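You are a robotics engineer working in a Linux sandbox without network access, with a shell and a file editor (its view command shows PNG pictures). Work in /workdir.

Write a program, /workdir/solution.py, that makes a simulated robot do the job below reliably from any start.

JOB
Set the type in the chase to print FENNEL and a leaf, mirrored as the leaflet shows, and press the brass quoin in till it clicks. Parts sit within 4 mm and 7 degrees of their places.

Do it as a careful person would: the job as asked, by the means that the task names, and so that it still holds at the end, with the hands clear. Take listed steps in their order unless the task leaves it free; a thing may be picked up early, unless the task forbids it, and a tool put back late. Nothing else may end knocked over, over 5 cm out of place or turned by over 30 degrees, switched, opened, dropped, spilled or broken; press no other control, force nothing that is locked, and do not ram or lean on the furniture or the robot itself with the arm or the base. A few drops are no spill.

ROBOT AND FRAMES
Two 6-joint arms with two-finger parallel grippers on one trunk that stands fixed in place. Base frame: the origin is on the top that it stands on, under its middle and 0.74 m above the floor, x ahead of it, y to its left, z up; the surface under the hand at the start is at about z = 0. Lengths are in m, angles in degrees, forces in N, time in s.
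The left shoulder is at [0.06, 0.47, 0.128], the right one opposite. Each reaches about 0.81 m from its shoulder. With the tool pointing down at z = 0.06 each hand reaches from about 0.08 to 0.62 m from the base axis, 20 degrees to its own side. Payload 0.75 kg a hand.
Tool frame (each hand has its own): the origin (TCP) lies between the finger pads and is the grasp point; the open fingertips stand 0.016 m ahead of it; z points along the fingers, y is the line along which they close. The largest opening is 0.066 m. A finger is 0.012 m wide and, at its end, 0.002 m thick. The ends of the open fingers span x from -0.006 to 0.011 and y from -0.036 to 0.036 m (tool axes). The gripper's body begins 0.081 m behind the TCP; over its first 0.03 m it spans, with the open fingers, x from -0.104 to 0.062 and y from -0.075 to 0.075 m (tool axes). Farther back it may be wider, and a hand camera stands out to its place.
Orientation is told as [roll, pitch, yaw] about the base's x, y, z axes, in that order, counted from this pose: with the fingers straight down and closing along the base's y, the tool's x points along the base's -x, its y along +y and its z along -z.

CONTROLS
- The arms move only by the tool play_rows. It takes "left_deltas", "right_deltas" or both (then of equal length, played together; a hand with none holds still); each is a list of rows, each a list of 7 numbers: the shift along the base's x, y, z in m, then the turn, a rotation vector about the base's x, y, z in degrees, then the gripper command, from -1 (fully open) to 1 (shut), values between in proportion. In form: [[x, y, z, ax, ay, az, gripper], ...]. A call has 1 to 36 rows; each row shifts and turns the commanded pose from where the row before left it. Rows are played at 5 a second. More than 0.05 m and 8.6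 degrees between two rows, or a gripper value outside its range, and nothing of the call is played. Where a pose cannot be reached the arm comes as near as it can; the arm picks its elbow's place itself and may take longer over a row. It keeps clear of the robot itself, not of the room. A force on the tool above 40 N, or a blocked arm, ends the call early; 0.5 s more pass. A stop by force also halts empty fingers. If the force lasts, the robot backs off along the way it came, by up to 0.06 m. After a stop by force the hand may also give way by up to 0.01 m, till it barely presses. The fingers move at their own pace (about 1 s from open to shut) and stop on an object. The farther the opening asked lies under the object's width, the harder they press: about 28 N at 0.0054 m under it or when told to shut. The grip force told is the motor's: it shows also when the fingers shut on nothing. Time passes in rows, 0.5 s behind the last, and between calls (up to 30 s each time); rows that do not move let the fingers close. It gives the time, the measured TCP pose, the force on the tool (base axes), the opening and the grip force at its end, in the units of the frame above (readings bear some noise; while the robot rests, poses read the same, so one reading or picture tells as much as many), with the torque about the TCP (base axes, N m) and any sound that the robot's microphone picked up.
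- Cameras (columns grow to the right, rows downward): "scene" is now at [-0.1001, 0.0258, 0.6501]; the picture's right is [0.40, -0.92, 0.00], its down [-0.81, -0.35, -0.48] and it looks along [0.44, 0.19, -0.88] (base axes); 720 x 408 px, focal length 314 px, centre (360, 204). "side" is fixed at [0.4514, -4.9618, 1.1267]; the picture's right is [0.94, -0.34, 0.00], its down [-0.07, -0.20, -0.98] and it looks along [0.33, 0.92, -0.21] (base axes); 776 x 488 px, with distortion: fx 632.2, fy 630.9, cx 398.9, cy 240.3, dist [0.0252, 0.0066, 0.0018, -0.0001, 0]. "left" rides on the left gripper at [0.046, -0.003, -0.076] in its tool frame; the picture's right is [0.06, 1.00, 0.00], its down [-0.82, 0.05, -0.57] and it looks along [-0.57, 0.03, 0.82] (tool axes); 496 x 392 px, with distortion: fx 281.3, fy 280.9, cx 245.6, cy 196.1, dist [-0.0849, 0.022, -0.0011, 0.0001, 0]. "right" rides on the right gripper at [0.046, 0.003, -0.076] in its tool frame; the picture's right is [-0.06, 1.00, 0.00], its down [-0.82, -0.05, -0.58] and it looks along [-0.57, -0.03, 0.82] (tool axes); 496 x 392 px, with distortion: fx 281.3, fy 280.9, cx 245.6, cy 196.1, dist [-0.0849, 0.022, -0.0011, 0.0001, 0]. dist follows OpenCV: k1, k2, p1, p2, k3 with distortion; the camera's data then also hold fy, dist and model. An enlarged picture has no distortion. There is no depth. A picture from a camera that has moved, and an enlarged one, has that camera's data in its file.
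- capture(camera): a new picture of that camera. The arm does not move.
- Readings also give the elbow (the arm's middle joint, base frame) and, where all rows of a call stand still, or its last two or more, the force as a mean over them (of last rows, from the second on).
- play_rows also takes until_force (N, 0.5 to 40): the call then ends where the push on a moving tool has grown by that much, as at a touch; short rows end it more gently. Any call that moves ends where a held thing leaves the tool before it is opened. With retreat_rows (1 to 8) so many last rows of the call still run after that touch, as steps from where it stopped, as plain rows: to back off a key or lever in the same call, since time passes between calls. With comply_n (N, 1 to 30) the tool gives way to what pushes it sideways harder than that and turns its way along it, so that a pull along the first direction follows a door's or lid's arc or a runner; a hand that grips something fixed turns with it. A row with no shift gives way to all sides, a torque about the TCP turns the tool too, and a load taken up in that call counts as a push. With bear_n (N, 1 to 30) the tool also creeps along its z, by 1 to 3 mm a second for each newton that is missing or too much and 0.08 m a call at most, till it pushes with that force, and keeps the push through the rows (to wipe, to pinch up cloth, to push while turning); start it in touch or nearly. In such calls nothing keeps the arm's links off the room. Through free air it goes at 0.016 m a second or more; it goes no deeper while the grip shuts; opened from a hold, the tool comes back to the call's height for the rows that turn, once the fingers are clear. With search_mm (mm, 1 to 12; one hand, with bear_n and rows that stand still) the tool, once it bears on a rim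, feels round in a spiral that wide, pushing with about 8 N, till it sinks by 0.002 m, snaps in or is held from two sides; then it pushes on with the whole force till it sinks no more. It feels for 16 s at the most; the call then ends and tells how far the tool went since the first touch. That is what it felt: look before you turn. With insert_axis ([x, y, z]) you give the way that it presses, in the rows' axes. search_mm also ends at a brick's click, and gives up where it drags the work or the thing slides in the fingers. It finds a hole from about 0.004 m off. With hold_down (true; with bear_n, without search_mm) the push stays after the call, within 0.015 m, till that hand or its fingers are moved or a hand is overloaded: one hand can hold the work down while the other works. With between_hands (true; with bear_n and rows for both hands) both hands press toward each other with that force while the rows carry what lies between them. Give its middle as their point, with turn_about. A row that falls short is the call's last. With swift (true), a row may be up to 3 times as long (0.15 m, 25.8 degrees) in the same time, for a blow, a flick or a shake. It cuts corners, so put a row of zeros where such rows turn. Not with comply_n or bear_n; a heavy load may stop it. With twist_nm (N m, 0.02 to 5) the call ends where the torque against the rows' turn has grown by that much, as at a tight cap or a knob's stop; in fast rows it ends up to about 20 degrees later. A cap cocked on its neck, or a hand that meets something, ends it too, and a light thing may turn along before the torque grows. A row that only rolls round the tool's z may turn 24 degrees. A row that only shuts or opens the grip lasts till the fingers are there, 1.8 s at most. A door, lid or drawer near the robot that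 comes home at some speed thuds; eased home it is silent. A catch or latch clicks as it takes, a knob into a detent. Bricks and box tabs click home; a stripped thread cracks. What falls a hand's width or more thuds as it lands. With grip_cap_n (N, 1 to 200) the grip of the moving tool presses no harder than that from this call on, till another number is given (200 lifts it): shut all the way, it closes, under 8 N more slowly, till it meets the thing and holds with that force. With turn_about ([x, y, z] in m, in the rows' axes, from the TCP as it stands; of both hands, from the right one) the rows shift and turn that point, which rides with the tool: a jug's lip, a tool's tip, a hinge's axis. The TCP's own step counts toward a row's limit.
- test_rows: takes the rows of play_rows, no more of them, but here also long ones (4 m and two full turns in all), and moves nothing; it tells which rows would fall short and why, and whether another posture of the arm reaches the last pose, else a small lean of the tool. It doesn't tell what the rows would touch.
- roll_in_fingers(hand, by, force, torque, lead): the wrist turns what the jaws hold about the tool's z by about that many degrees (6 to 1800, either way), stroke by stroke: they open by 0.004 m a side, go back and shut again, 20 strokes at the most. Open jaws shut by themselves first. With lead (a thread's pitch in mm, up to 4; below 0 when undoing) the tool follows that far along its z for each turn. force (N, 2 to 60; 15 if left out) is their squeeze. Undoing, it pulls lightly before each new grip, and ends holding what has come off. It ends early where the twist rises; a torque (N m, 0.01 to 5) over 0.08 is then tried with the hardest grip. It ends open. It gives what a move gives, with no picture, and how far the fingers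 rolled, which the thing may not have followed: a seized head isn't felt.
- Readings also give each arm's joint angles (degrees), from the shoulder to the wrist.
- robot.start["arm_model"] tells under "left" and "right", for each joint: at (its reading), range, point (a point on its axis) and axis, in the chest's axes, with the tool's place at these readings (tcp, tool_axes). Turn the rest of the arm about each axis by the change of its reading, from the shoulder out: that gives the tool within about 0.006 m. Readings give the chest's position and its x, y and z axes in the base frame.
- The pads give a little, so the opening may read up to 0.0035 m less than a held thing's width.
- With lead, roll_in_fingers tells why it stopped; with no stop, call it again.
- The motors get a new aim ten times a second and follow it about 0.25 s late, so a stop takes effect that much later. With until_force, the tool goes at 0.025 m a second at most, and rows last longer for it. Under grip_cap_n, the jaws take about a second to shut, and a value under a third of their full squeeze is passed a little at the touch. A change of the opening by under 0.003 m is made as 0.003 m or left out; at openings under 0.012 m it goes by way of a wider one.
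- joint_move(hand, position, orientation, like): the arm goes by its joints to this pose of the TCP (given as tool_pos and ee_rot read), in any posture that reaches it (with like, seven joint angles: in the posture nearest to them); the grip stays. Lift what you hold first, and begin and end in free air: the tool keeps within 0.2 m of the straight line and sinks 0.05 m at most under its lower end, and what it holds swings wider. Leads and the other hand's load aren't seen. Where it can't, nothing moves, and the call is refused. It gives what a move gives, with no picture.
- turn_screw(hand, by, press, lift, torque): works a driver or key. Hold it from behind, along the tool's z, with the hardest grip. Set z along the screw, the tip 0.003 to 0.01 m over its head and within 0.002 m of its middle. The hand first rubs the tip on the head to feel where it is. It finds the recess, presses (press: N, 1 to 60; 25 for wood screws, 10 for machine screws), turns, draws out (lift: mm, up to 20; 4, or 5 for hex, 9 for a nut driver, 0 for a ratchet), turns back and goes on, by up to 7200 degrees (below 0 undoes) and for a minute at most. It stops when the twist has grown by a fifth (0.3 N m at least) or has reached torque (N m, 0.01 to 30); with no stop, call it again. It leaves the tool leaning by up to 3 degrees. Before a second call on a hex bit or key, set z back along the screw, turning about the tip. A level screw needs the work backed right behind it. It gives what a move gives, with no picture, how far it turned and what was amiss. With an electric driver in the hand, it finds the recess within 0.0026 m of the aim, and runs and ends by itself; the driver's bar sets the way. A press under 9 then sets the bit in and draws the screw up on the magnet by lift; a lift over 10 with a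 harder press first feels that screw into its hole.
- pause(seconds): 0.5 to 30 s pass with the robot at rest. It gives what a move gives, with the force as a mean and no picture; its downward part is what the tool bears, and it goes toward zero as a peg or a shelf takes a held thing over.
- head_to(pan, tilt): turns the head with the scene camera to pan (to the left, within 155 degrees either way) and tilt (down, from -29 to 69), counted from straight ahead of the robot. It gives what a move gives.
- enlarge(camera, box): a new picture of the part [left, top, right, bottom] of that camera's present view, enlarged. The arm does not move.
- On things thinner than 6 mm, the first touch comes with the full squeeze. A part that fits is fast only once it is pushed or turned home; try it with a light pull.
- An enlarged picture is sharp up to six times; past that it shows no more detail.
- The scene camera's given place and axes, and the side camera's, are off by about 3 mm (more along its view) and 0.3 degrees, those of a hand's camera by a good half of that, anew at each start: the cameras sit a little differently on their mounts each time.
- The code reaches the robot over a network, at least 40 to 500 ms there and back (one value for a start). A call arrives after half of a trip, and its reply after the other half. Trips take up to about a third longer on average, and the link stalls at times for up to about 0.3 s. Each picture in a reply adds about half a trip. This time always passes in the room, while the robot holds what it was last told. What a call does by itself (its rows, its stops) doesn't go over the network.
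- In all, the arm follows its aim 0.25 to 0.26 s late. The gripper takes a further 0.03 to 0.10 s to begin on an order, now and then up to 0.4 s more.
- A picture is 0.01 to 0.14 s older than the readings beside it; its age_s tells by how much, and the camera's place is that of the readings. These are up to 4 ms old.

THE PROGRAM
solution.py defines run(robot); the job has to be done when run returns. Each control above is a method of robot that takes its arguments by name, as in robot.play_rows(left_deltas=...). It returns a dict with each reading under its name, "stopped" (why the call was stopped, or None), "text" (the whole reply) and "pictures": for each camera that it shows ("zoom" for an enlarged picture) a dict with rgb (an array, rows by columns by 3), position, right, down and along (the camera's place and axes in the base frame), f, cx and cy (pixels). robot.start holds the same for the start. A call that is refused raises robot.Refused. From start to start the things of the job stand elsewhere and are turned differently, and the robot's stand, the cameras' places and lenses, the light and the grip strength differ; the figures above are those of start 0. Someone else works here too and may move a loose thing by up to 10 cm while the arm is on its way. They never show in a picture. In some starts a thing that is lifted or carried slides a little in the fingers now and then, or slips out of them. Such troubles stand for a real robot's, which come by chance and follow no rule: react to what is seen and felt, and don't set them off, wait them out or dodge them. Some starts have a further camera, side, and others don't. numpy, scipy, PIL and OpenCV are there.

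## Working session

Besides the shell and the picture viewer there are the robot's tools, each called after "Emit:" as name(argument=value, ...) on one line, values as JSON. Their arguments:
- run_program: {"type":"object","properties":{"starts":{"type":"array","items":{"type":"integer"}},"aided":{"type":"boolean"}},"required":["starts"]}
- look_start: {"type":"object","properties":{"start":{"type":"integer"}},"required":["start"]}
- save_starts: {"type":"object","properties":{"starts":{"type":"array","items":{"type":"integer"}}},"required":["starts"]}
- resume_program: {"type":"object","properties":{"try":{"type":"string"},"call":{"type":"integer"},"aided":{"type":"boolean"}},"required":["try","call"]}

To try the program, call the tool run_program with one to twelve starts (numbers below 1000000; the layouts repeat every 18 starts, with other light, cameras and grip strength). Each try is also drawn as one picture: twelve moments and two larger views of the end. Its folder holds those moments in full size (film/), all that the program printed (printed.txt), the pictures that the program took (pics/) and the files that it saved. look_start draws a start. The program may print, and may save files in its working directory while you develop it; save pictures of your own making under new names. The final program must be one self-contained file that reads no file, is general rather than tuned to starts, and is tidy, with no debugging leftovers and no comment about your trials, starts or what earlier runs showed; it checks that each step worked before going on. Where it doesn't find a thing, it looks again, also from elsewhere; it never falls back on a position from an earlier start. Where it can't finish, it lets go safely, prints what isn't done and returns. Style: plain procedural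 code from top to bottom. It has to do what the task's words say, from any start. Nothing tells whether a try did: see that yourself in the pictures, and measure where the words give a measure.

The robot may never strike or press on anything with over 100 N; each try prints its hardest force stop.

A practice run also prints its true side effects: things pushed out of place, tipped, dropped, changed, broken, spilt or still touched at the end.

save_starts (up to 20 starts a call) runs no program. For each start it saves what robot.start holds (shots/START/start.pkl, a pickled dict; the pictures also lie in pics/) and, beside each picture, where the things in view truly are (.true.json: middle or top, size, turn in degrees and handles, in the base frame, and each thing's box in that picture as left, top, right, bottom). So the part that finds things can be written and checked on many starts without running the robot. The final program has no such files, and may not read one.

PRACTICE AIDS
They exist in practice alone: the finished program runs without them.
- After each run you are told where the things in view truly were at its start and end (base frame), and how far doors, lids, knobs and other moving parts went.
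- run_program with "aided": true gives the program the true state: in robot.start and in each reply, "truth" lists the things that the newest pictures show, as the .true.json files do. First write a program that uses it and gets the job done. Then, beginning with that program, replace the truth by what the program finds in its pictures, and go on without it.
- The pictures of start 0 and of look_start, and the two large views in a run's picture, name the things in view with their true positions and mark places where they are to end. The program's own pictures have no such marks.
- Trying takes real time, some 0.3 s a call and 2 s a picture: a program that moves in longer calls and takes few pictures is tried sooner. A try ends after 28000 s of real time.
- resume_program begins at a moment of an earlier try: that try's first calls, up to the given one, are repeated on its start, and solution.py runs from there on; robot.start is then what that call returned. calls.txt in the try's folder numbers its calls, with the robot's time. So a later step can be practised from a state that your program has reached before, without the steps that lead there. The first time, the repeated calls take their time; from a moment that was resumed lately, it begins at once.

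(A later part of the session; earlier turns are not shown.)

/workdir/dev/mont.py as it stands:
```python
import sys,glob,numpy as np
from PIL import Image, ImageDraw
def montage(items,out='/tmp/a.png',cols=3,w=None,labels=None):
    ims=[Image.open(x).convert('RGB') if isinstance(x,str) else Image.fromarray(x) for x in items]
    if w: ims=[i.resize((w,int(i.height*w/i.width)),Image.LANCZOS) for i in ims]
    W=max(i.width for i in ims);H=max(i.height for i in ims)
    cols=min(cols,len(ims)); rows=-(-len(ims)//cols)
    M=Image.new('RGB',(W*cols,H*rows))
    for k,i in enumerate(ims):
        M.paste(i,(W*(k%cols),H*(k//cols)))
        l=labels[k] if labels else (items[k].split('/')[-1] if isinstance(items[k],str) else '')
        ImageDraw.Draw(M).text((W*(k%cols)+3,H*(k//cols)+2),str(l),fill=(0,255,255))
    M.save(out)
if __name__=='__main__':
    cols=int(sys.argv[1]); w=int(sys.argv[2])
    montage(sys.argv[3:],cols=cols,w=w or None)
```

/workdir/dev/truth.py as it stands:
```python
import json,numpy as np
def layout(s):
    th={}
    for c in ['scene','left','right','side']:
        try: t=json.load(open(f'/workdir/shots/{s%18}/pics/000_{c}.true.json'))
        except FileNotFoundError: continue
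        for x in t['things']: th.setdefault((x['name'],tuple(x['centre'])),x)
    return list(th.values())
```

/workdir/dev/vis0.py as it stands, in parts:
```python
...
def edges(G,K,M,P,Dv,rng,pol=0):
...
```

View /tmp/a.png

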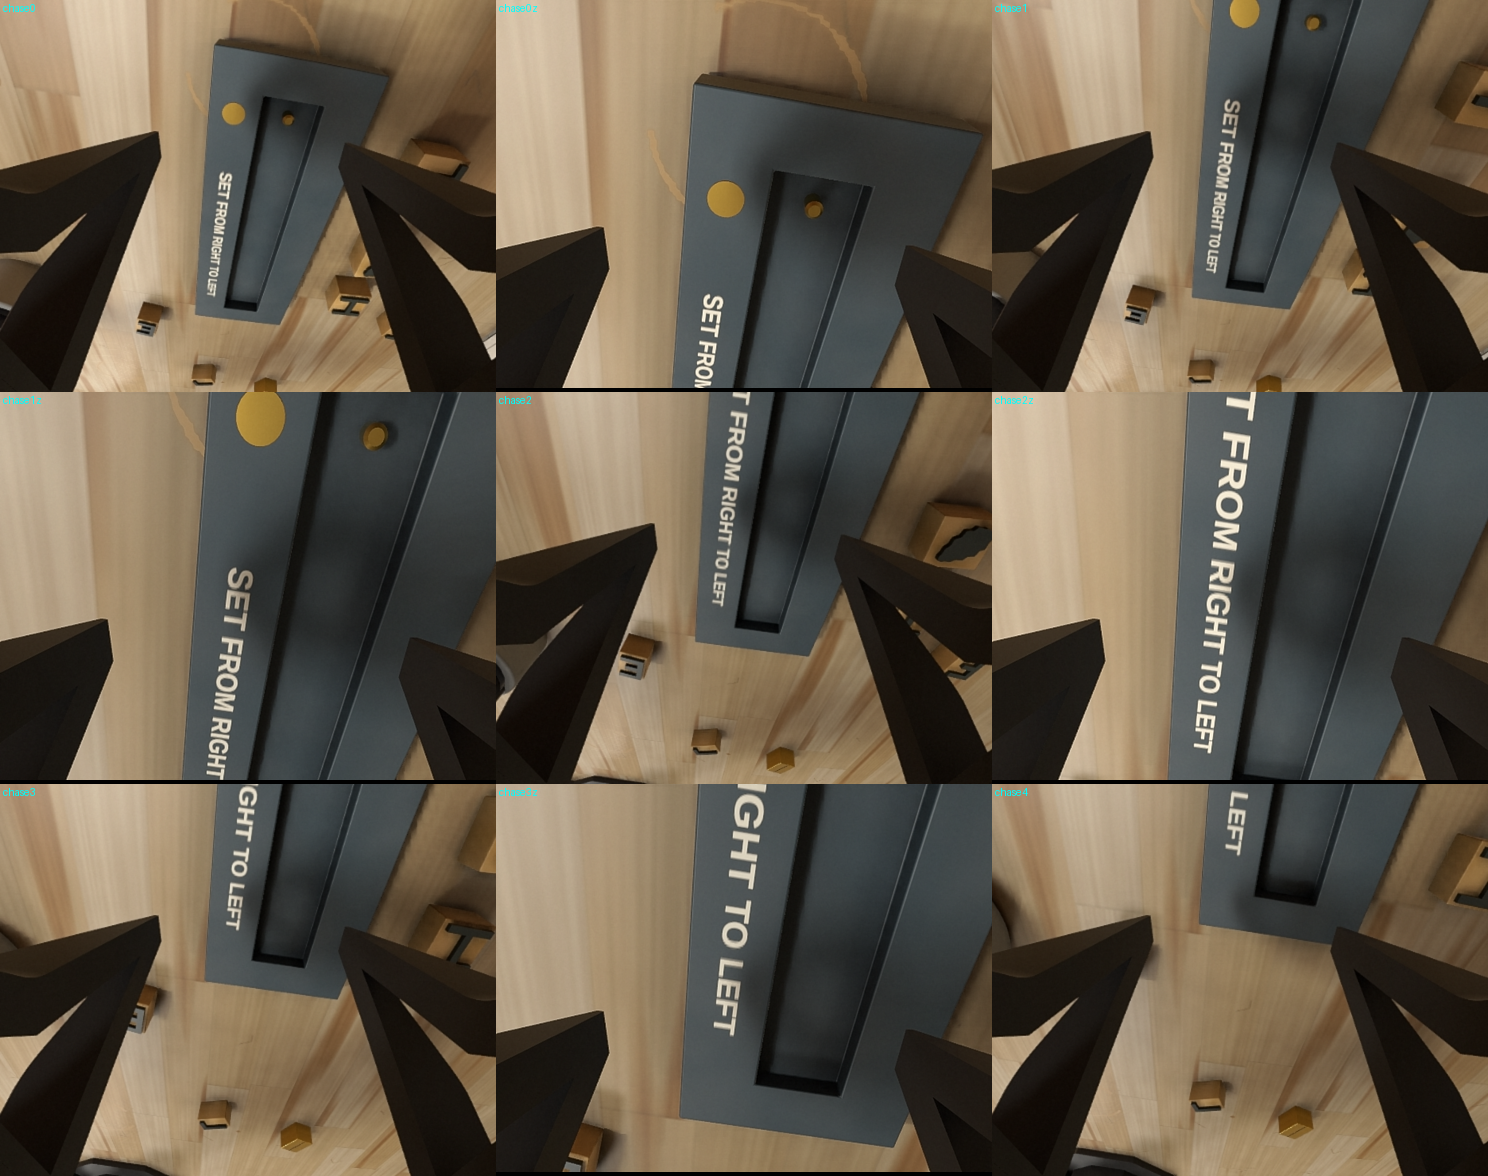

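View /tmp/b.png

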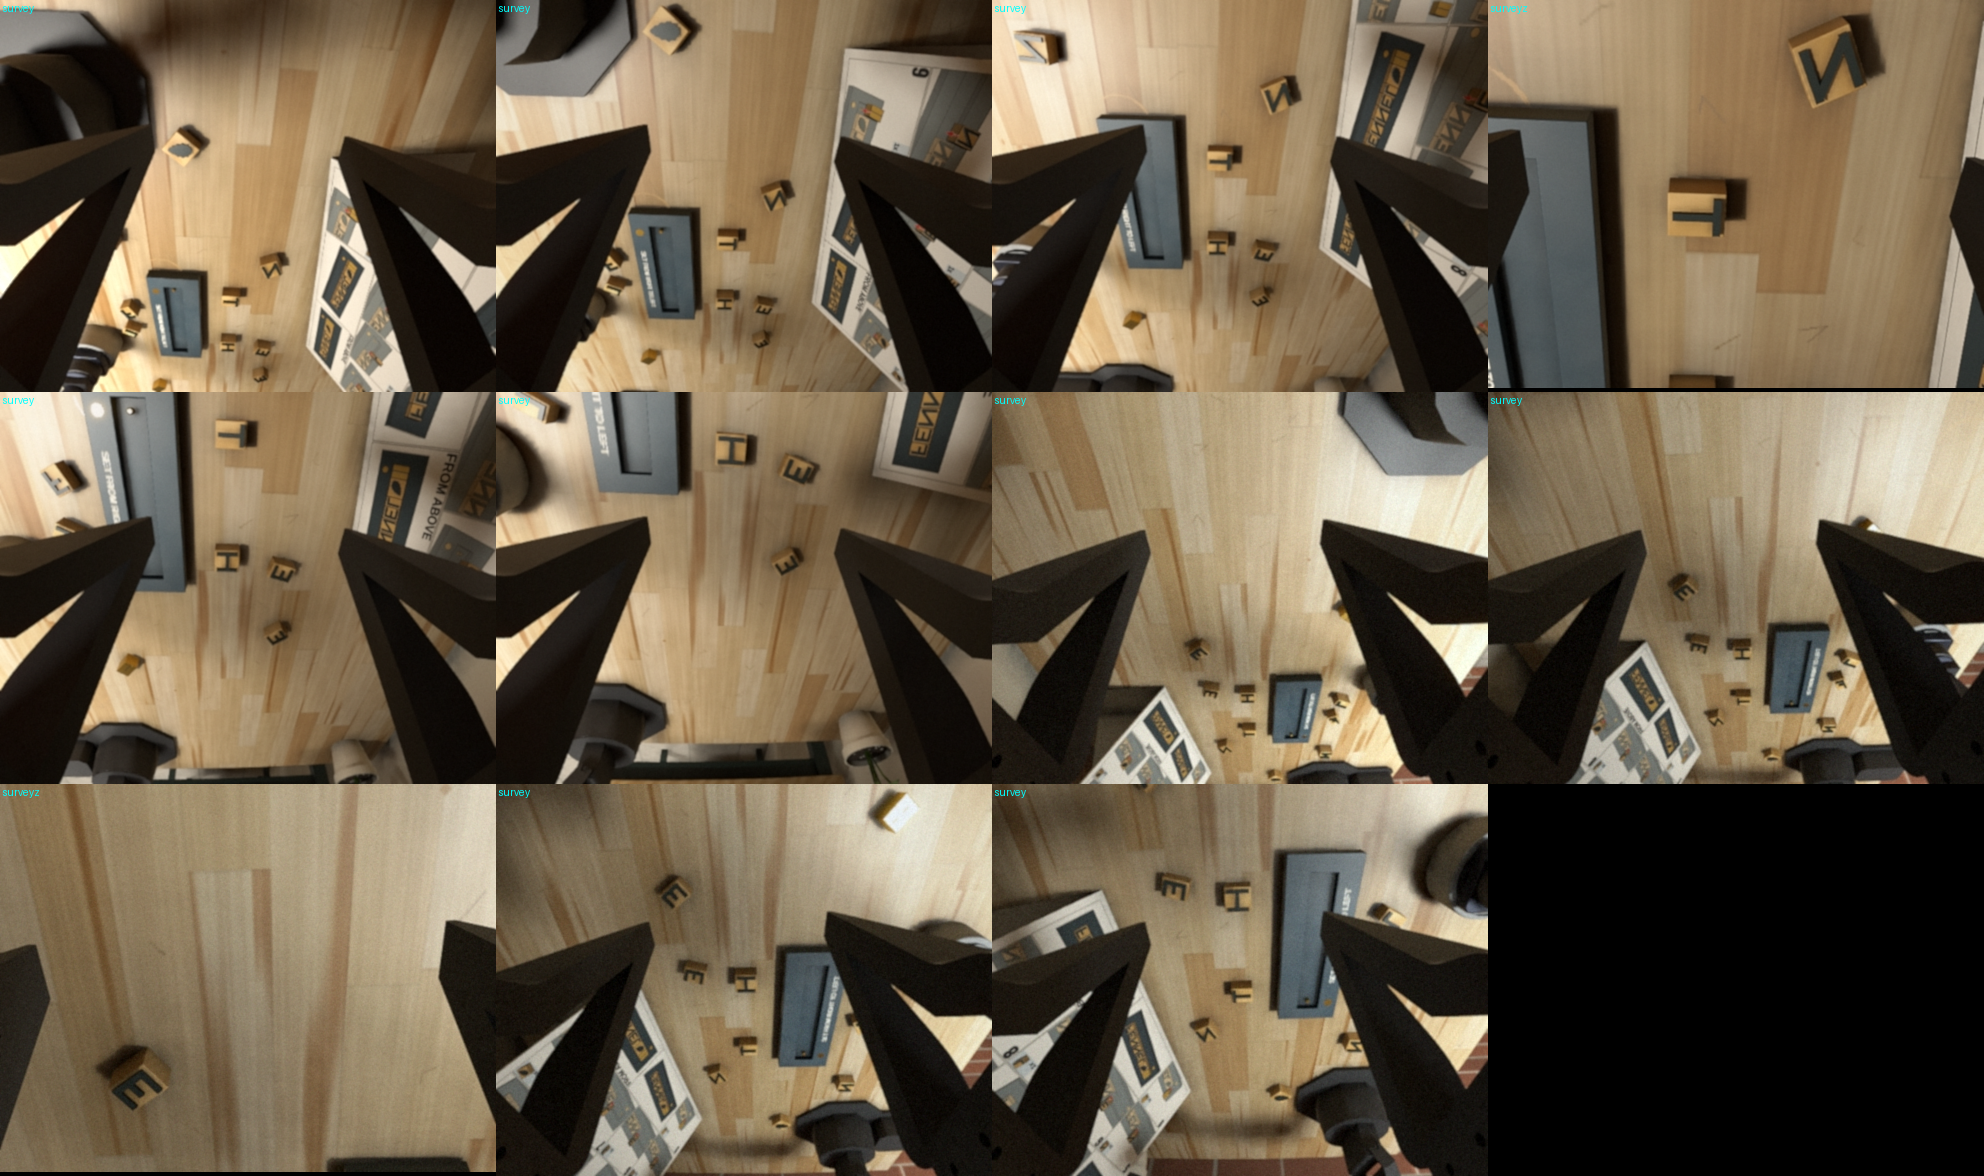

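```bash
cd /workdir; cat > dev/m9.py <<'E'
import pickle,sys; sys.path.insert(0,'dev')
from vis0 import *; from mont import montage
from scipy.optimize import least_squares
np.set_printoptions(precision=2,suppress=True,linewidth=200)
DD=pickle.load(open('runs/009_start1/data.pkl','rb'))
D={d['tag']:d for d in DD['log']}
t=[t for t in DD['truth'] if 'chase' in t['name']][0]; print(t)
out=[]
for tag in ('leaf0z','leaf2z','leaf4z','letter n1z','letter n5z','letter n3z'):
    out.append(D[tag]['pic']['rgb'])
D5=pickle.load(open('runs/005_start0/data.pkl','rb'))
out+= [d['pic']['rgb'] for d in D5['log'] if d['tag'].startswith(('brass','letter l')) and d['tag'].endswith('z')][:6]
montage(out,cols=4)
E
python3 dev/m9.py
```

```text
{'name': 'type chase', 'centre': [0.225, 0.15, 0.011], 'size': [0.236, 0.084, 0.021], 'yaw': -90.0, 'tilt': 0, 'foot_top_z': [0.0, 0.021]}
```

View /tmp/a.png

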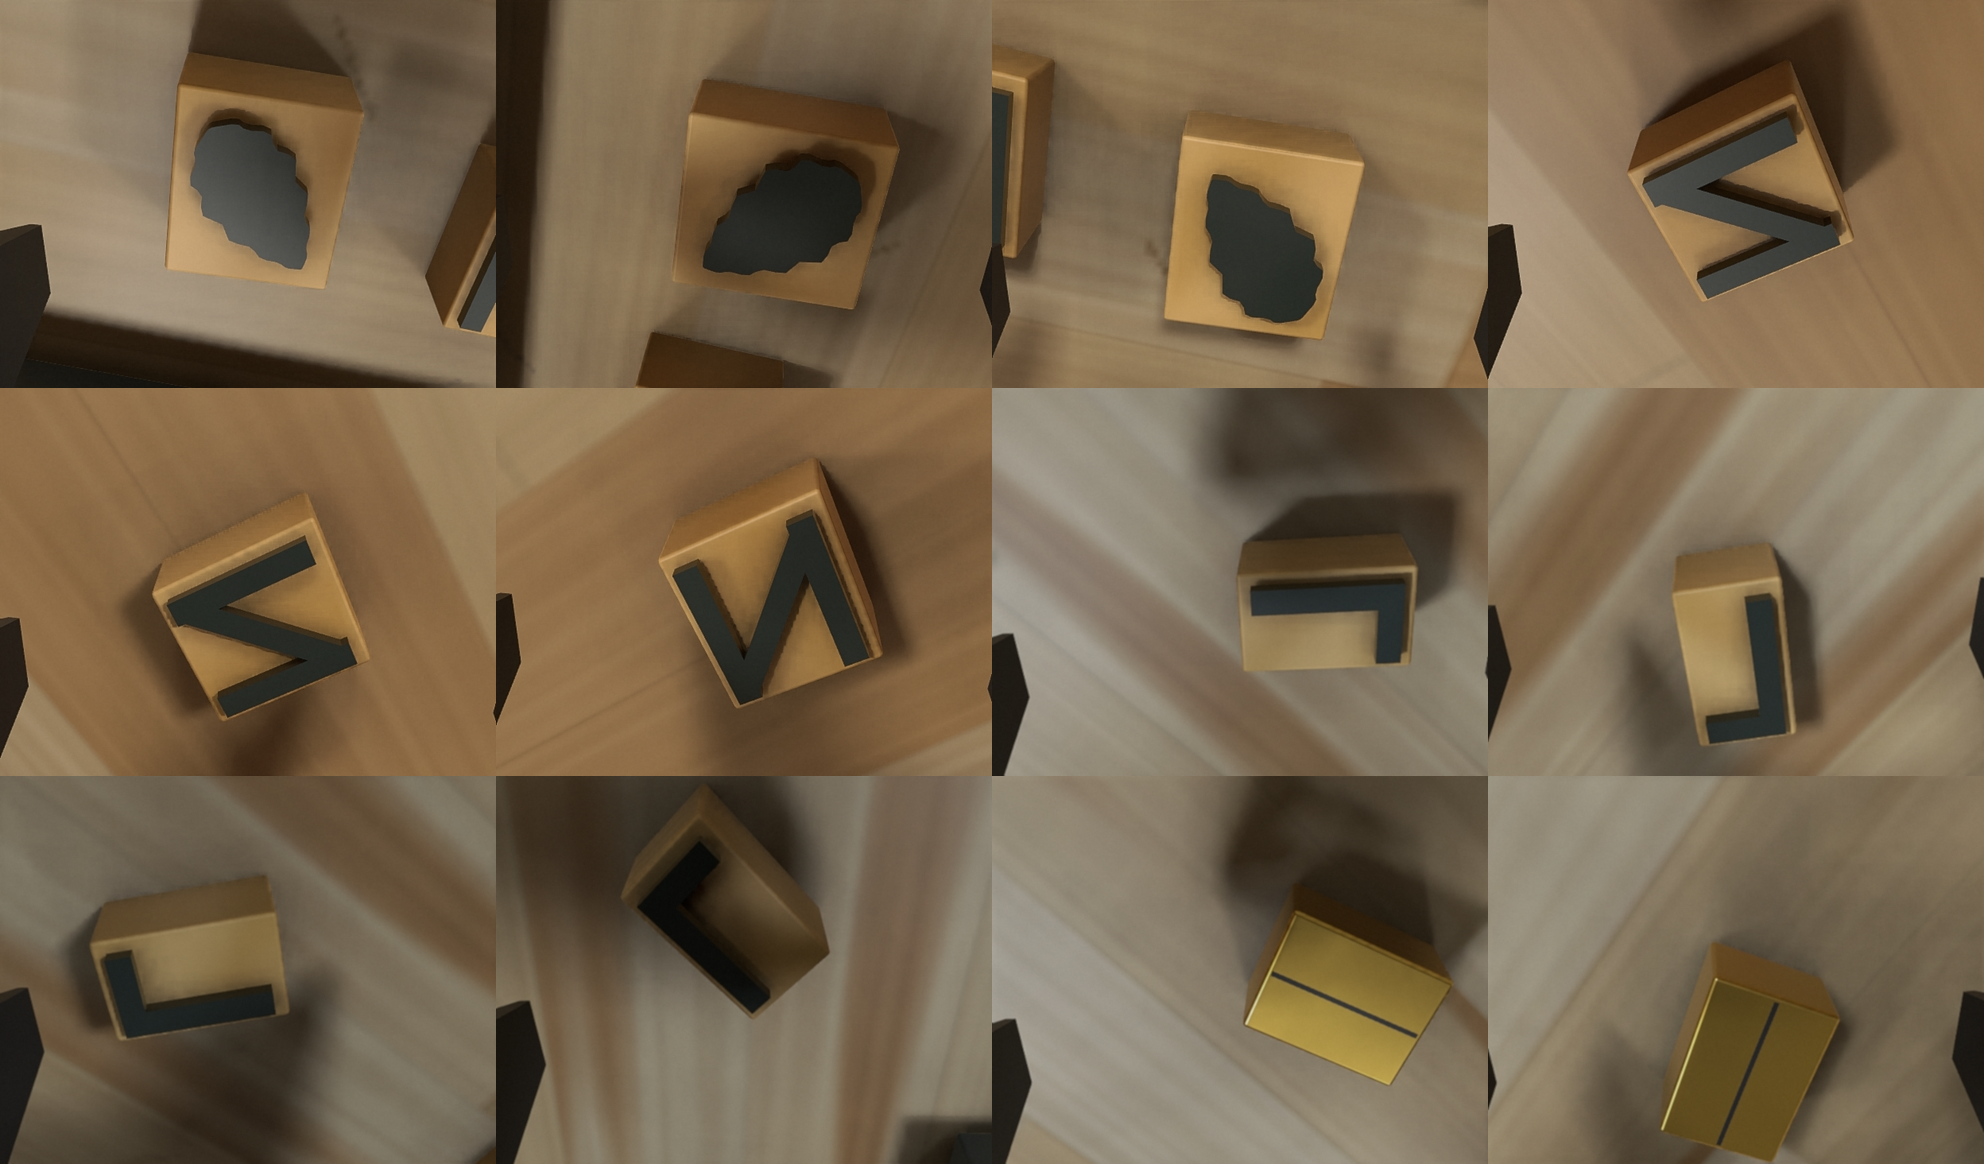

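```bash
cd /workdir; cat > /tmp/lay.py <<'E'
import sys; sys.path.insert(0,'dev')
from truth import layout; from mont import montage
import numpy as np, cv2
ims=[]
for s in range(18):
    im=np.full((330,440,3),255,np.uint8)
    px=lambda x,y:(int(220-y*350),int(290-x*350))
    for c in((0.06,.47),(0.06,-.47)):
        cv2.circle(im,px(*c),int(.075*350),(0,0,0),1); cv2.circle(im,px(*c),int(.55*350),(200,200,200),1)
    cv2.circle(im,px(0,0),int(.05*350),(0,0,0),1)
    for t in layout(s):
        c=np.array(t['centre'][:2]);w,d=t['size'][:2];a=np.radians(t['yaw']);ex=np.array([np.cos(a),np.sin(a)]);ey=np.array([-ex[1],ex[0]])
        P=np.array([px(*(c+i*w/2*ex+j*d/2*ey)) for i,j in((-1,-1),(1,-1),(1,1),(-1,1))])
        n=t['name']; col=(255,0,0) if 'leaflet' in n else (0,0,255) if 'chase' in n else (0,160,0) if 'block' in n or 'quoin' in n else (150,150,0)
        cv2.polylines(im,[P],True,col,1)
        if col==(0,160,0):
            cv2.line(im,px(*c),px(*(c-0.05*ex)),(255,0,255),1)
            cv2.putText(im,(n.split()[1][0].upper() if n.startswith('letter') else n[0]),px(*(c+[-.01,-.025])),0,.4,(0,0,0))
    cv2.putText(im,str(s),(5,20),0,.6,(0,0,0)); ims.append(im)
montage(ims,cols=5)
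E
python3 /tmp/lay.py
```

```text
(no output)
```

View /tmp/a.png

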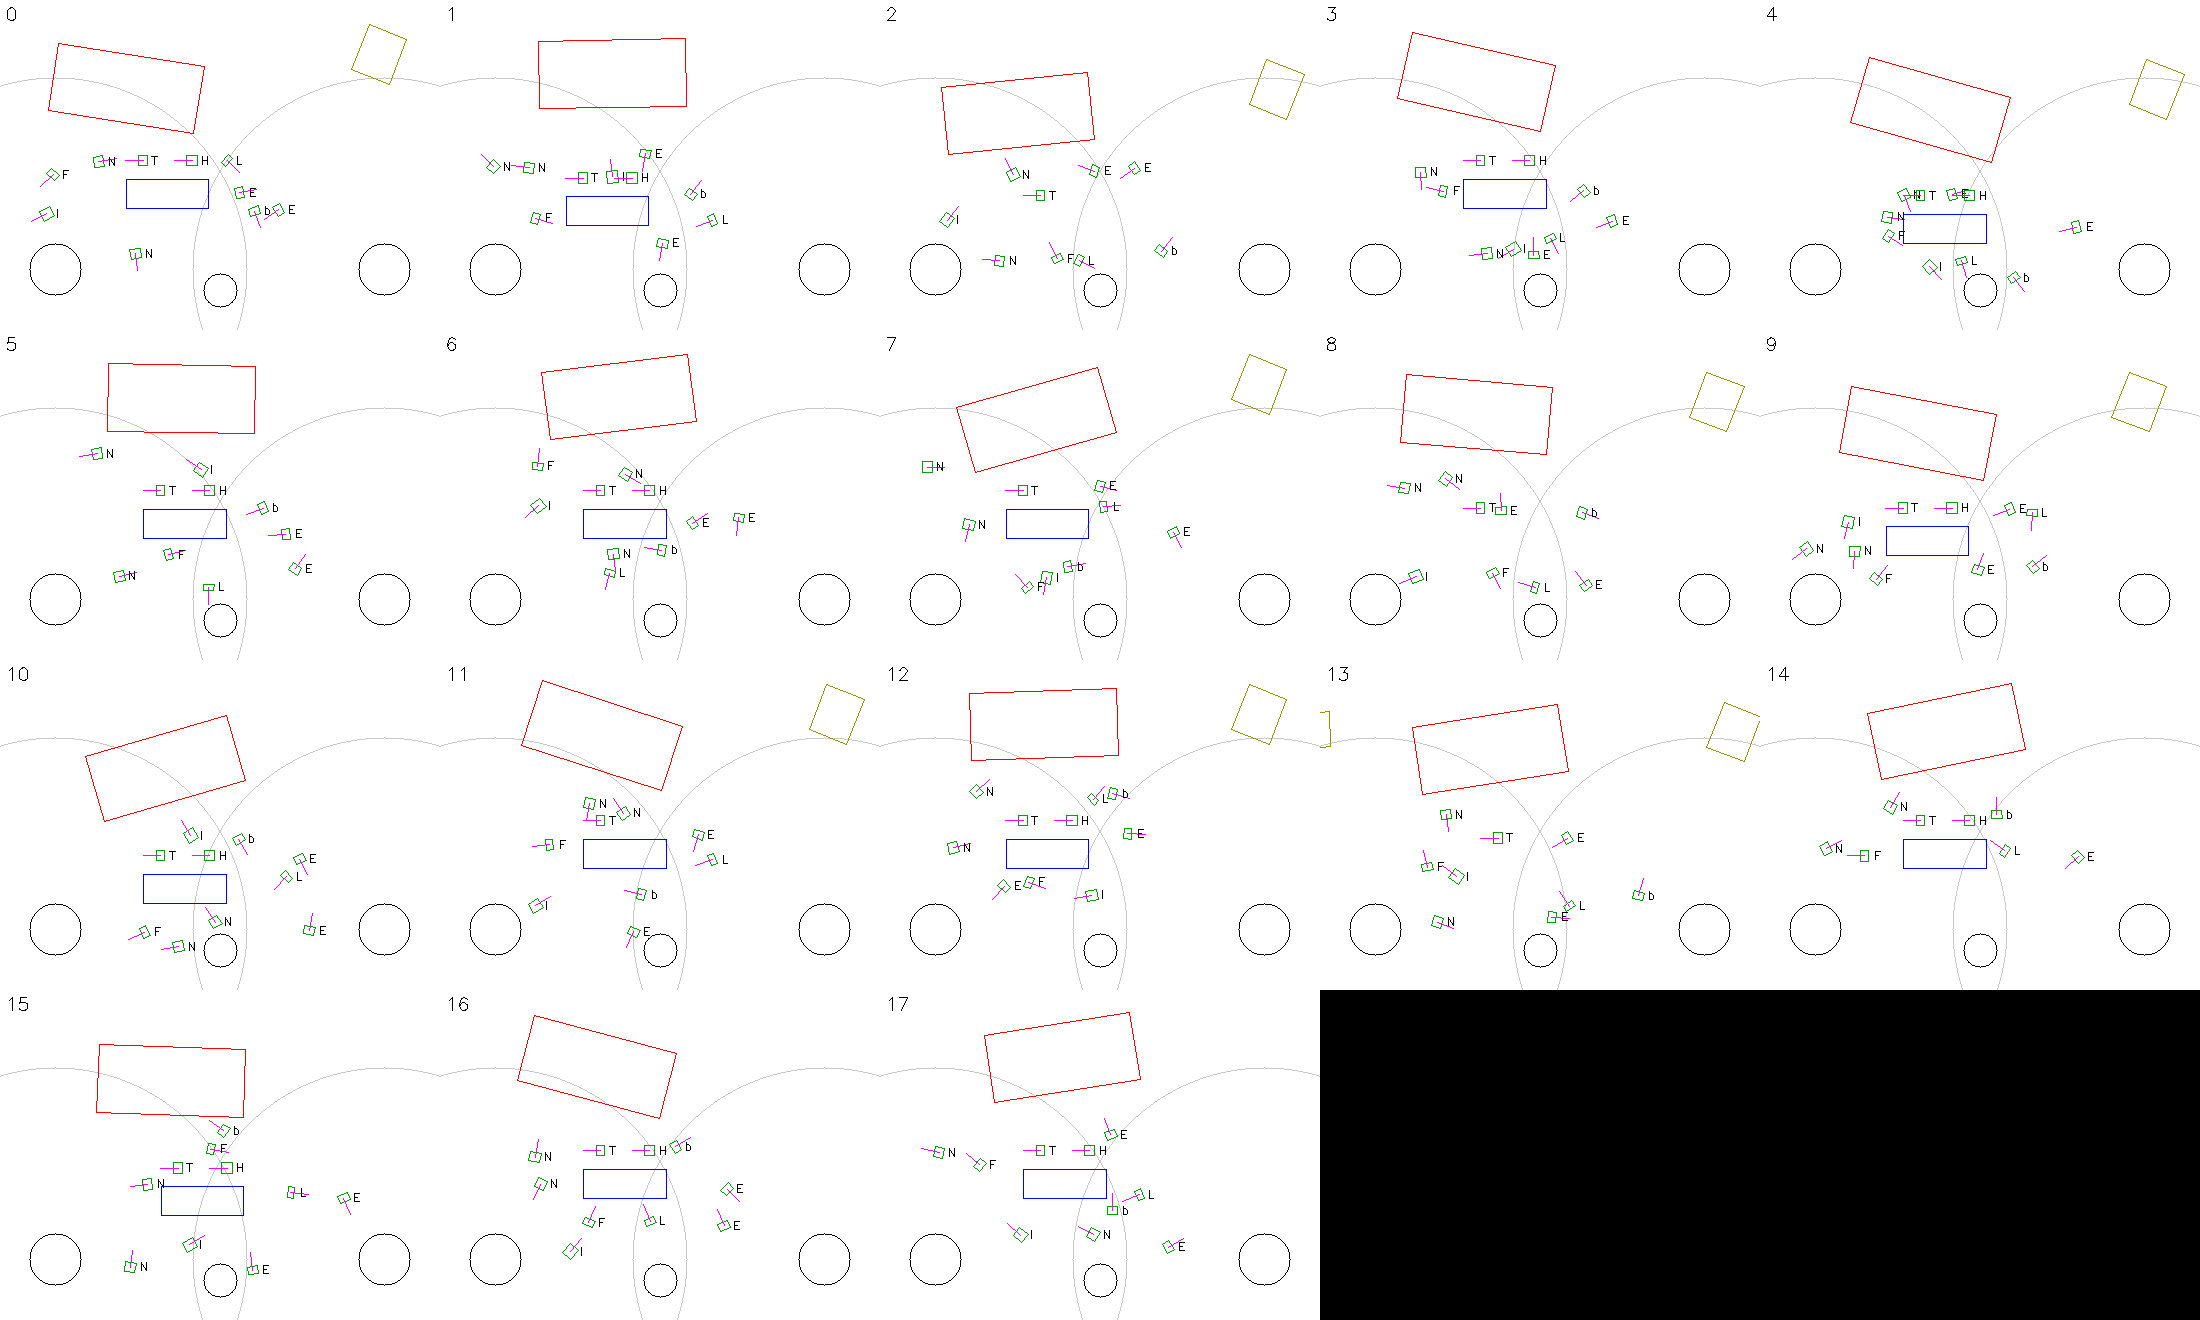

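```bash
mkdir -p /workdir/src; cd /workdir; cat > src/b_vision.py <<'E'


# ---------------------------------------------------------------- poses

def rigid(shift=(0, 0, 0), turn=(0, 0, 0)):
    """A 4x4 pose from a shift and a rotation vector."""
    pose = np.eye(4)
    pose[:3, :3] = cv2.Rodrigues(np.radians(np.array(turn, float)))[0]
    pose[:3, 3] = shift
    return pose


def turn_of(matrix):
    return Rotation.from_matrix(matrix[:3, :3]).as_rotvec(degrees=True)


def yaw_of(pose):
    return np.degrees(np.arctan2(pose[1, 0] - pose[0, 1], pose[0, 0] + pose[1, 1]))


def tilt_of(pose):
    return np.degrees(np.arccos(np.clip(pose[2, 2], -1, 1)))


def step_between(start, end):
    """The shift and the turn, both in base axes, that lead from one pose to another."""
    return np.r_[end[:3, 3] - start[:3, 3], turn_of(end[:3, :3] @ start[:3, :3].T)]


def stepped(pose, step):
    moved = rigid(turn=step[3:]) @ pose
    moved[:3, 3] = pose[:3, 3] + step[:3]
    return moved


def raised(pose, height):
    return rigid((0, 0, height)) @ pose


def carry(pose, points):
    return np.asarray(points, float) @ pose[:3, :3].T + pose[:3, 3]


def wrap(angle):
    return (angle + 180) % 360 - 180


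# ---------------------------------------------------------------- edge models
# A model has a row for each point on an edge: place, direction, cue.
# The cue's value rises to the right of the direction, as the camera sees it.

def edge(start, end, cue, spacing=1.5):
    start, end = np.array(start, float), np.array(end, float)
    length = norm(end - start)
    count = max(1, int(length / spacing))
    along = (np.arange(count)[:, None] + 1) / (count + 1)
    return np.c_[start + along * (end - start), np.tile(np.r_[(end - start) / length, cue], (count, 1))]


def loop(corners, height, cue, spacing=1.5):
    corners = [(x, y, height) for x, y in corners]
    return np.vstack([edge(a, b, cue, spacing) for a, b in zip(corners, corners[1:] + corners[:1])])


def rectangle(half_x, half_y):
    return [(-half_x, -half_y), (half_x, -half_y), (half_x, half_y), (-half_x, half_y)]


def box_outline(half, centre, eye, cue, spacing=1.5):
    """The edges of a box that bound it as seen from eye, running anticlockwise."""
    rows = []
    for axis in range(3):
        i, j = (axis + 1) % 3, (axis + 2) % 3
        for side_i in (-1, 1):
            for side_j in (-1, 1):
                sees_i = side_i * (eye[i] - centre[i]) > half[i]
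                sees_j = side_j * (eye[j] - centre[j]) > half[j]
                if sees_i != sees_j:
                    middle, way = np.array(centre, float), np.zeros(3)
                    middle[i] += side_i * half[i]
                    middle[j] += side_j * half[j]
                    way[axis] = (half[axis] - 1) * side_i * side_j * (1 if sees_i else -1)
                    rows.append(edge(middle - way, middle + way, cue, spacing))
    return np.vstack(rows) if rows else np.empty((0, 7))


def piece_model(kind, eye):
    """A piece in its own frame: the origin is in the middle of its shoulder, z is up."""
    body = box_outline((WIDTH[kind] / 2 - 0.15, DEPTH / 2 - 0.15, HEIGHT / 2 - 0.15), (0, 0, -HEIGHT / 2), eye, ANY, 2.5)
    if kind == 'quoin':
        return np.vstack([body, loop(rectangle(0.45, 14.1), 0, ANY)])
    return np.vstack([body, loop(GLYPH[kind], RELIEF, WARM)])


def chase_model(eye):
    """The chase in its own frame: the origin is in the middle of the slot, level with the rim."""
    rim = loop(rectangle(*CHASE), 0, WARM, 2)
    outward = np.c_[rim[:, 4], -rim[:, 3]]
    rim = rim[((eye[:2] - rim[:, :2]) * outward).sum(1) < 0]
    around = np.radians(np.arange(360, 0, -15))
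    dot = loop(np.c_[np.cos(around), np.sin(around)] * DOT[2] + DOT[:2], PRINT, WARM)
    rows = [rim, dot, loop(rectangle(*SLOT), 0, LIGHT, 3)]
    low, high = TEXT_BAND
    for x in TEXT_STEMS:
        rows.append(edge((x - STEM / 2, low, PRINT), (x - STEM / 2, high, PRINT), LIGHT))
        rows.append(edge((x + STEM / 2, high, PRINT), (x + STEM / 2, low, PRINT), LIGHT))
    return np.vstack(rows)


def finger_corners(opening, side):
    return (np.array(FINGER) + (0, opening / 2, 0)) * (1, side, 1)


def finger_model(opening):
    rows = []
    for side in (1, -1):
        back, outer, near, far, inner = finger_corners(opening, side)
        for a, b in ((back, outer), (near, far), (far, inner)):
            rows.append(edge(*((a, b) if side * FINGER_WAY > 0 else (b, a)), LIGHT, 0.8))
    return np.vstack(rows)


# ---------------------------------------------------------------- pictures

def project(view, pose, points):
    seen = carry(inv(view['camera']) @ pose, points)
    return seen[..., :2] / np.maximum(seen[..., 2:], 1) * view['focal'] + view['centre']


def eye_in(view, pose):
    return (inv(pose) @ view['camera'])[:3, 3]


def pixels_per_mm(view, pose):
    return view['focal'][0] / max(20, norm(eye_in(view, pose)))


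def slopes(cues, blur):
    """Gradients of warmth and of lightness, each in units of its own grain."""
    smooth = cv2.GaussianBlur(cues, (0, 0), blur)
    field = np.dstack([cv2.Sobel(smooth[..., c], cv2.CV_32F, *way) / 8 for c in (0, 1) for way in ((1, 0), (0, 1))])
    for c, floor in ((0, 0.004), (2, 0.008)):
        field[..., c:c + 2] /= floor + np.median(np.hypot(field[..., c], field[..., c + 1]))
    return field


def make_view(picture, camera, tool, opening):
    """A picture without distortion, with its cues and with the fingers masked out."""
    focal = np.array([picture['f'], picture.get('fy', picture['f'])])
    centre = np.array([picture['cx'], picture['cy']])
    rgb = np.ascontiguousarray(picture['rgb'], np.uint8)
    if 'dist' in picture:
        lens = np.array([[focal[0], 0, centre[0]], [0, focal[1], centre[1]], [0, 0, 1]])
        rgb = cv2.undistort(rgb, lens, np.array(picture['dist'], float))
    level = np.log(cv2.GaussianBlur(rgb.astype(np.float32), (0, 0), 0.6) + 12)
    cues = np.dstack([level[..., 0] - level[..., 2], level.mean(2)])
    view = dict(camera=camera, tool=tool, opening=opening, focal=focal, centre=centre, cues=cues, slopes=slopes(cues, 0.8))
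    clear = np.zeros(rgb.shape[:2], np.uint8)
    clear[3:-3, 3:-3] = 1
    for side in (1, -1):
        back, outer, near, far, inner = project(view, tool, finger_corners(opening - 1, side) + (0.5, 0, 0.5))
        wedge = [outer + 60 * (back - outer), outer, near, far, far + 60 * (inner - far)]
        cv2.fillPoly(clear, [np.round(wedge).astype(np.int32)], 0)
    view['clear'] = clear
    return view


def hide(view, pose, half, centre):
    """Masks out what a box covers."""
    corners = np.array([(x, y, z) for x in (-1, 1) for y in (-1, 1) for z in (-1, 1)]) * half + centre
    hull = cv2.convexHull(np.round(project(view, pose, corners)).astype(np.int32))
    return dict(view, clear=cv2.fillConvexPoly(view['clear'].copy(), hull, 0))


def sample(image, places):
    return cv2.remap(image, np.ascontiguousarray(places, np.float32), None, cv2.INTER_LINEAR)


def lay_over(view, pose, model):
    """The model's points in the picture, and the normals of their edges."""
    places = project(view, pose, model[:, :3])
    way = project(view, pose, model[:, :3] + 0.1 * model[:, 3:6]) - places
    way /= norm(way, axis=1, keepdims=True) + 1e-9
    return places, np.c_[-way[:, 1], way[:, 0]]


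def response(field, normals, cues):
    """How strongly sampled gradients (points x samples x 4) speak for the points' edges."""
    warm = field[..., 0] * normals[:, :1] + field[..., 1] * normals[:, 1:]
    light = field[..., 2] * normals[:, :1] + field[..., 3] * normals[:, 1:]
    cues = cues[:, None]
    return np.where(cues == WARM, warm, np.where(cues == LIGHT, light, np.hypot(warm, light)))


def find_edges(view, pose, model, reach):
    """Looks across each model edge for the picture's edge, as far as reach pixels."""
    places, normals = lay_over(view, pose, model)
    steps = np.linspace(-reach - 1, reach + 1, int(4 * reach) + 5)
    across = places[:, None] + steps[:, None] * normals[:, None]
    field = np.mean([sample(view['slopes'], across + k * normals[:, None, ::-1] * (1, -1)) for k in (-1.5, 0, 1.5)], 0)
    strength = np.maximum(response(field, normals, model[:, 6]), 0)
    peaks = (strength[:, 1:-1] >= strength[:, :-2]) & (strength[:, 1:-1] > strength[:, 2:])
    merit = peaks * strength[:, 1:-1] * np.exp(-0.5 * (steps[1:-1] / reach) ** 2)
    best = merit.argmax(1) + 1
    before, top, after = (strength[np.arange(len(best)), best + k] for k in (-1, 0, 1))
    offset = steps[best] + (steps[1] - steps[0]) * np.clip((after - before) / (4 * top - 2 * before - 2 * after + 1e-6), -1, 1)
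    visible = sample(view['clear'], places[:, None])[:, 0] > 0
    trust = visible * (merit.max(1) > 0) * top ** 2 / (top ** 2 + 6)
    return places + offset[:, None] * normals, normals, trust, visible


def fit(view, pose, model_for, doubt, reach=2.0, prior=None):
    """Refines a pose on the picture's edges. doubt is how far off it may be, in its own axes.

    Returns the pose, the share of the visible edges that agree, their number, and the pose's covariance.
    """
    prior = pose if prior is None else prior
    stiffness = np.diag(1 / np.array(doubt, float) ** 2)
    scale = pixels_per_mm(view, pose)
    fine = max(1.5, 0.4 * scale)
    for span in np.geomspace(max(fine, reach * scale), fine, 5).tolist() + [fine]:
        model = model_for(eye_in(view, pose))
        found, normals, trust, visible = find_edges(view, pose, model, span)
        for _ in range(3):
            def misses(trial):
                return ((project(view, trial, model[:, :3]) - found) * normals).sum(1)
            miss = misses(pose)
            slope = np.array([misses(pose @ rigid(d[:3], d[3:])) - miss for d in np.eye(6) * 0.01]).T / 0.01
            weight = trust / (1 + (miss / (0.3 * span)) ** 2) ** 2 / (0.6 * span) ** 2
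            drift = inv(prior) @ pose
            certainty = slope.T @ (slope * weight[:, None]) + stiffness
            step = -np.linalg.solve(certainty, slope.T @ (weight * miss) + stiffness @ np.r_[drift[:3, 3], turn_of(drift)])
            pose = pose @ rigid(step[:3], step[3:])
    agree = trust / (1 + (miss / (0.6 * fine)) ** 4)
    return dict(pose=pose, score=agree.sum() / max(1, visible.sum()), share=visible.mean(), spread=inv(certainty))


def search(view, trials, span, grain=0.8):
    """Slides each (pose, model) of trials over the picture by up to span mm. Returns (score, pose) for each."""
    first = trials[0][0]
    shrink = min(1.0, 1 / (grain * pixels_per_mm(view, first)))
    cues = cv2.resize(view['cues'], None, fx=shrink, fy=shrink, interpolation=cv2.INTER_AREA)
    clear = cv2.resize(view['clear'], cues.shape[1::-1], interpolation=cv2.INTER_NEAREST)
    field = slopes(cues, 0.9)
    for c in (0, 2):
        field[..., c:c + 2] *= (clear / (np.hypot(field[..., c], field[..., c + 1]) + 3))[..., None]
    radius = int(np.ceil(span * shrink * pixels_per_mm(view, first)))
    border = 2 * radius + 1
    padded = np.pad(field, ((border, border), (border, border), (0, 0)))
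    windows = np.lib.stride_tricks.sliding_window_view(padded, (border, border), axis=(0, 1))
    results = []
    for pose, model in trials:
        places, normals = lay_over(view, pose, model)
        column, row = (np.round((places + 0.5) * shrink - 0.5).astype(int) + radius + 1).T
        patches = windows[np.clip(row, 0, windows.shape[0] - 1), np.clip(column, 0, windows.shape[1] - 1)]
        votes = response(patches.reshape(len(model), 4, -1).transpose(0, 2, 1), normals.astype(np.float32), model[:, 6])
        votes[model[:, 6] == ANY] -= 0.3
        score = votes.mean(0)
        shift = (np.array(divmod(score.argmax(), border))[::-1] - radius) / shrink
        slope = (project(view, pose, np.eye(3)[:2]) - project(view, pose, np.zeros(3))).T
        results.append((score.max(), pose @ rigid(np.r_[np.linalg.lstsq(slope, shift, rcond=None)[0], 0])))
    return results
E
cat > src/a_head.py <<'E'
"""Sets FENNEL and a leaf in the chase, from right to left, and presses the quoin home.

Lengths are in mm and angles in degrees, except in the calls to the robot.
"""
import cv2
import numpy as np
from numpy.linalg import inv, norm
from scipy.spatial.transform import Rotation

# The pieces. In a piece's frame x runs along the line, y to the letter's top and z up.
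LINE = ('F', 'E', 'N', 'N', 'E', 'L', 'leaf', 'quoin')
WIDTH = {'F': 20, 'E': 22, 'N': 27.6, 'L': 17.8, 'leaf': 33, 'quoin': 22, 'T': 25, 'H': 30}
DEPTH, HEIGHT, RELIEF = 30, 20, 3
SYMMETRIC = ('N', 'H', 'quoin')
GLYPH = {
    'F': [(3.8, -12.5), (7.8, -12.5), (7.8, 12.5), (-7.8, 12.5), (-7.8, 8.45), (3.8, 8.45),
          (3.8, 2.5), (-4.4, 2.5), (-4.4, -1.55), (3.8, -1.55)],
    'E': [(-9.05, -12.5), (9.05, -12.5), (9.05, 12.5), (-9.05, 12.5), (-9.05, 8.45), (5, 8.45),
          (5, 2.5), (-4.8, 2.5), (-4.8, -1.55), (5, -1.55), (5, -8.45), (-9.05, -8.45)],
    'N': [(-11.55, -12.5), (-7.5, -12.5), (-7.5, -11.25), (7.5, 5.1), (7.5, -12.5), (11.55, -12.5),
          (11.55, 12.5), (7.5, 12.5), (7.5, 11.25), (-7.5, -5.1), (-7.5, 12.5), (-11.55, 12.5)],
    'L': [(-6.85, -12.5), (6.85, -12.5), (6.85, 12.5), (2.8, 12.5), (2.8, -8.45), (-6.85, -8.45)],
    'T': [(-2, -12.5), (2, -12.5), (2, 8.45), (10.3, 8.45), (10.3, 12.5), (-10.3, 12.5), (-10.3, 8.45), (-2, 8.45)],
    'H': [(-12.9, -12.5), (-8.8, -12.5), (-8.8, -1.55), (8.8, -1.55), (8.8, -12.5), (12.9, -12.5),
          (12.9, 12.5), (8.8, 12.5), (8.8, 2.5), (-8.8, 2.5), (-8.8, 12.5), (-12.9, 12.5)],
    'leaf': [(0, 0), (1, 0), (0, 1)],
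}

# The chase: half sizes of its outline and its slot, the height of its rim, and what is printed on it.
CHASE, SLOT, RIM, PRINT = (118, 42), (97.8, 15.5), 20, 0.3
DOT = (-86.5, -29.5, 6)
TEXT_BAND, STEM, TEXT_STEMS = (-33, -26), 1.3, ()

# The outline of a fingertip as the hand's camera sees it, in tool axes, y counted from the pad.
FINGER = [(11.15, 9.7, 1.24), (8.15, 2.65, 16.76), (8.3, 0, 16.55), (-1.23, -0.08, 16.5), (-7.21, 1.6, 0.35)]
FINGER_WAY = 1

# Cues for edges: rising warmth (red over blue), rising lightness, or any contrast.
WARM, LIGHT, ANY = 0, 1, 2
E
cat > dev/ld.py <<'E'
import pickle,sys,glob,time,json; sys.path.insert(0,'/workdir/dev')
from mont import montage
for f in sorted(glob.glob('/workdir/src/[a-y]_*.py')): exec(compile(open(f).read(),f,'exec'))
np.set_printoptions(precision=2,suppress=True,linewidth=200)
def rawview(pic,r,h,dt=(0,0,0)):
    E=np.eye(4);E[:3,:3]=Rotation.from_euler('xyz',r[h+'_ee_rot'],degrees=True).as_matrix()@np.diag([-1,1,-1.]);E[:3,3]=np.array(r[h+'_tool_pos'])*1000
    T=np.eye(4); T[:3,:3]=Rotation.from_matrix(np.array([pic['right'],pic['down'],pic['along']]).T).as_matrix(); T[:3,3]=np.array(pic['position'])*1000+E[:3,:3]@dt
    v=make_view(pic,T,E,r[h+'_opening']*1000); v['rgb']=und(pic); return v
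def und(p):
    if 'dist' not in p: return p['rgb']
    return cv2.undistort(p['rgb'],np.array([[p['f'],0,p['cx']],[0,p['fy'],p['cy']],[0,0,1]]),np.array(p['dist'],float))
def draw(v,pose,model,im=None,gain=1):
    if im is None:
        im=np.clip(v['rgb']*float(gain),0,255).astype(np.uint8); im[v['clear']==0,2]=90
    m=model(eye_in(v,pose)); q,n,t,vis=find_edges(v,pose,m,max(1.5,.4*pixels_per_mm(v,pose))); u=project(v,pose,m[:,:3])
    for a,b,w,s in zip(u,q,t,vis):
        if s: cv2.circle(im,tuple(np.round(a*4).astype(int).tolist()),4,(0,255,0) if w>.5 and norm(a-b)<1.2 else (255,0,0),-1,shift=2)
    return im
def rectify(v,pose,x0,x1,y0,y1,res,z=0,img=None):
    X,Y=np.meshgrid(np.arange(x0,x1,res),np.arange(y1,y0,-res)); u=project(v,pose,np.dstack([X,Y,X*0+z]))
    return sample(v['rgb'] if img is None else img,u)
def tpose(t,z): return rigid((t['centre'][0]*1000,t['centre'][1]*1000,z),(0,0,t['yaw']))
E
cat > /tmp/t1.py <<'E'
exec(open('/workdir/dev/ld.py').read())
DD=pickle.load(open('runs/009_start1/data.pkl','rb')); D={d['tag']:d for d in DD['log']}
out=[]
for d in DD['log']:
    if d['tag'] in('fing-1z','leaf0','chase0'):
        v=rawview(d['pic'],d['read'],d['hand']); v['clear'][3:-3,3:-3]=1
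        for FINGER_WAY in(1,-1):
            m=finger_model(v['opening']); s,p=search(v,[(v['tool'],m)],7,.5)[0]
            r=fit(v,p,lambda e:m,(4,4,4,.01,.01,.01),1.5,prior=v['tool']); print(d['tag'],FINGER_WAY,s,r['score'],(inv(v['tool'])@r['pose'])[:3,3],np.sqrt(np.diag(r['spread'])))
            out.append(draw(v,r['pose'],lambda e:m))
t=[t for t in DD['truth'] if 'chase' in t['name']][0]
for k in range(4):
    d=D[f'chase{k}']; v=rawview(d['pic'],d['read'],'left'); P=tpose(t,20)
    tr=[(P@rigid(turn=(0,0,a)),) for a in np.arange(-6,7,2)]; tr=[(p,chase_model(eye_in(v,p))) for p, in tr]
    s,p=max(search(v,tr,25,1.2),key=lambda a:a[0]); r=fit(v,p,chase_model,(20,20,10,5,5,5),5); print(s,r['score'],r['pose'][:3,3],turn_of(inv(P)@r['pose']))
    out.append(draw(v,r['pose'],chase_model))
montage(out,cols=4)
E
python3 /tmp/t1.py
```

```text
leaf0 1 0.5967046 0.7648046832063485 [-0.5   2.14 -0.12] [0.07 0.05 0.18 0.01 0.01 0.01]
leaf0 -1 0.13921884 0.12889066305768077 [-0.86 -5.8   0.74] [0.25 0.19 0.67 0.01 0.01 0.01]
chase0 1 0.8136743 0.9599391581457374 [-1.47  2.24 -0.18] [0.06 0.04 0.17 0.01 0.01 0.01]
chase0 -1 0.14686282 0.001066803520772078 [1.46 0.33 0.44] [1.79 3.92 3.85 0.01 0.01 0.01]
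fing-1z 1 0.65114176 0.8710785919240539 [-1.56  2.33  0.43] [0.06 0.04 0.19 0.01 0.01 0.01]
fing-1z -1 0.10571872 0.11632726472427268 [ 1.64 -1.78 -2.05] [0.39 0.18 0.62 0.01 0.01 0.01]
fing-1z 1 0.59489584 0.9841936297835387 [ 3.78  0.72 -1.2 ] [0.06 0.04 0.14 0.01 0.01 0.01]
fing-1z -1 0.03723806 0.03516097067177639 [-1.16  4.55  0.48] [0.5  0.34 1.06 0.01 0.01 0.01]
0.7161384 0.9384387954789494 [226.1  150.53  15.95] [ 2.35  1.82 -4.84]
0.6046858 0.9527453651563014 [229.44 149.33  17.43] [ 2.34  1.68 -4.87]
0.4233476 0.9573486370901988 [234.11 148.66  18.77] [ 2.62  1.85 -4.72]
0.29445443 0.960260978154453 [237.89 148.33  20.15] [ 2.6   1.98 -4.61]
```

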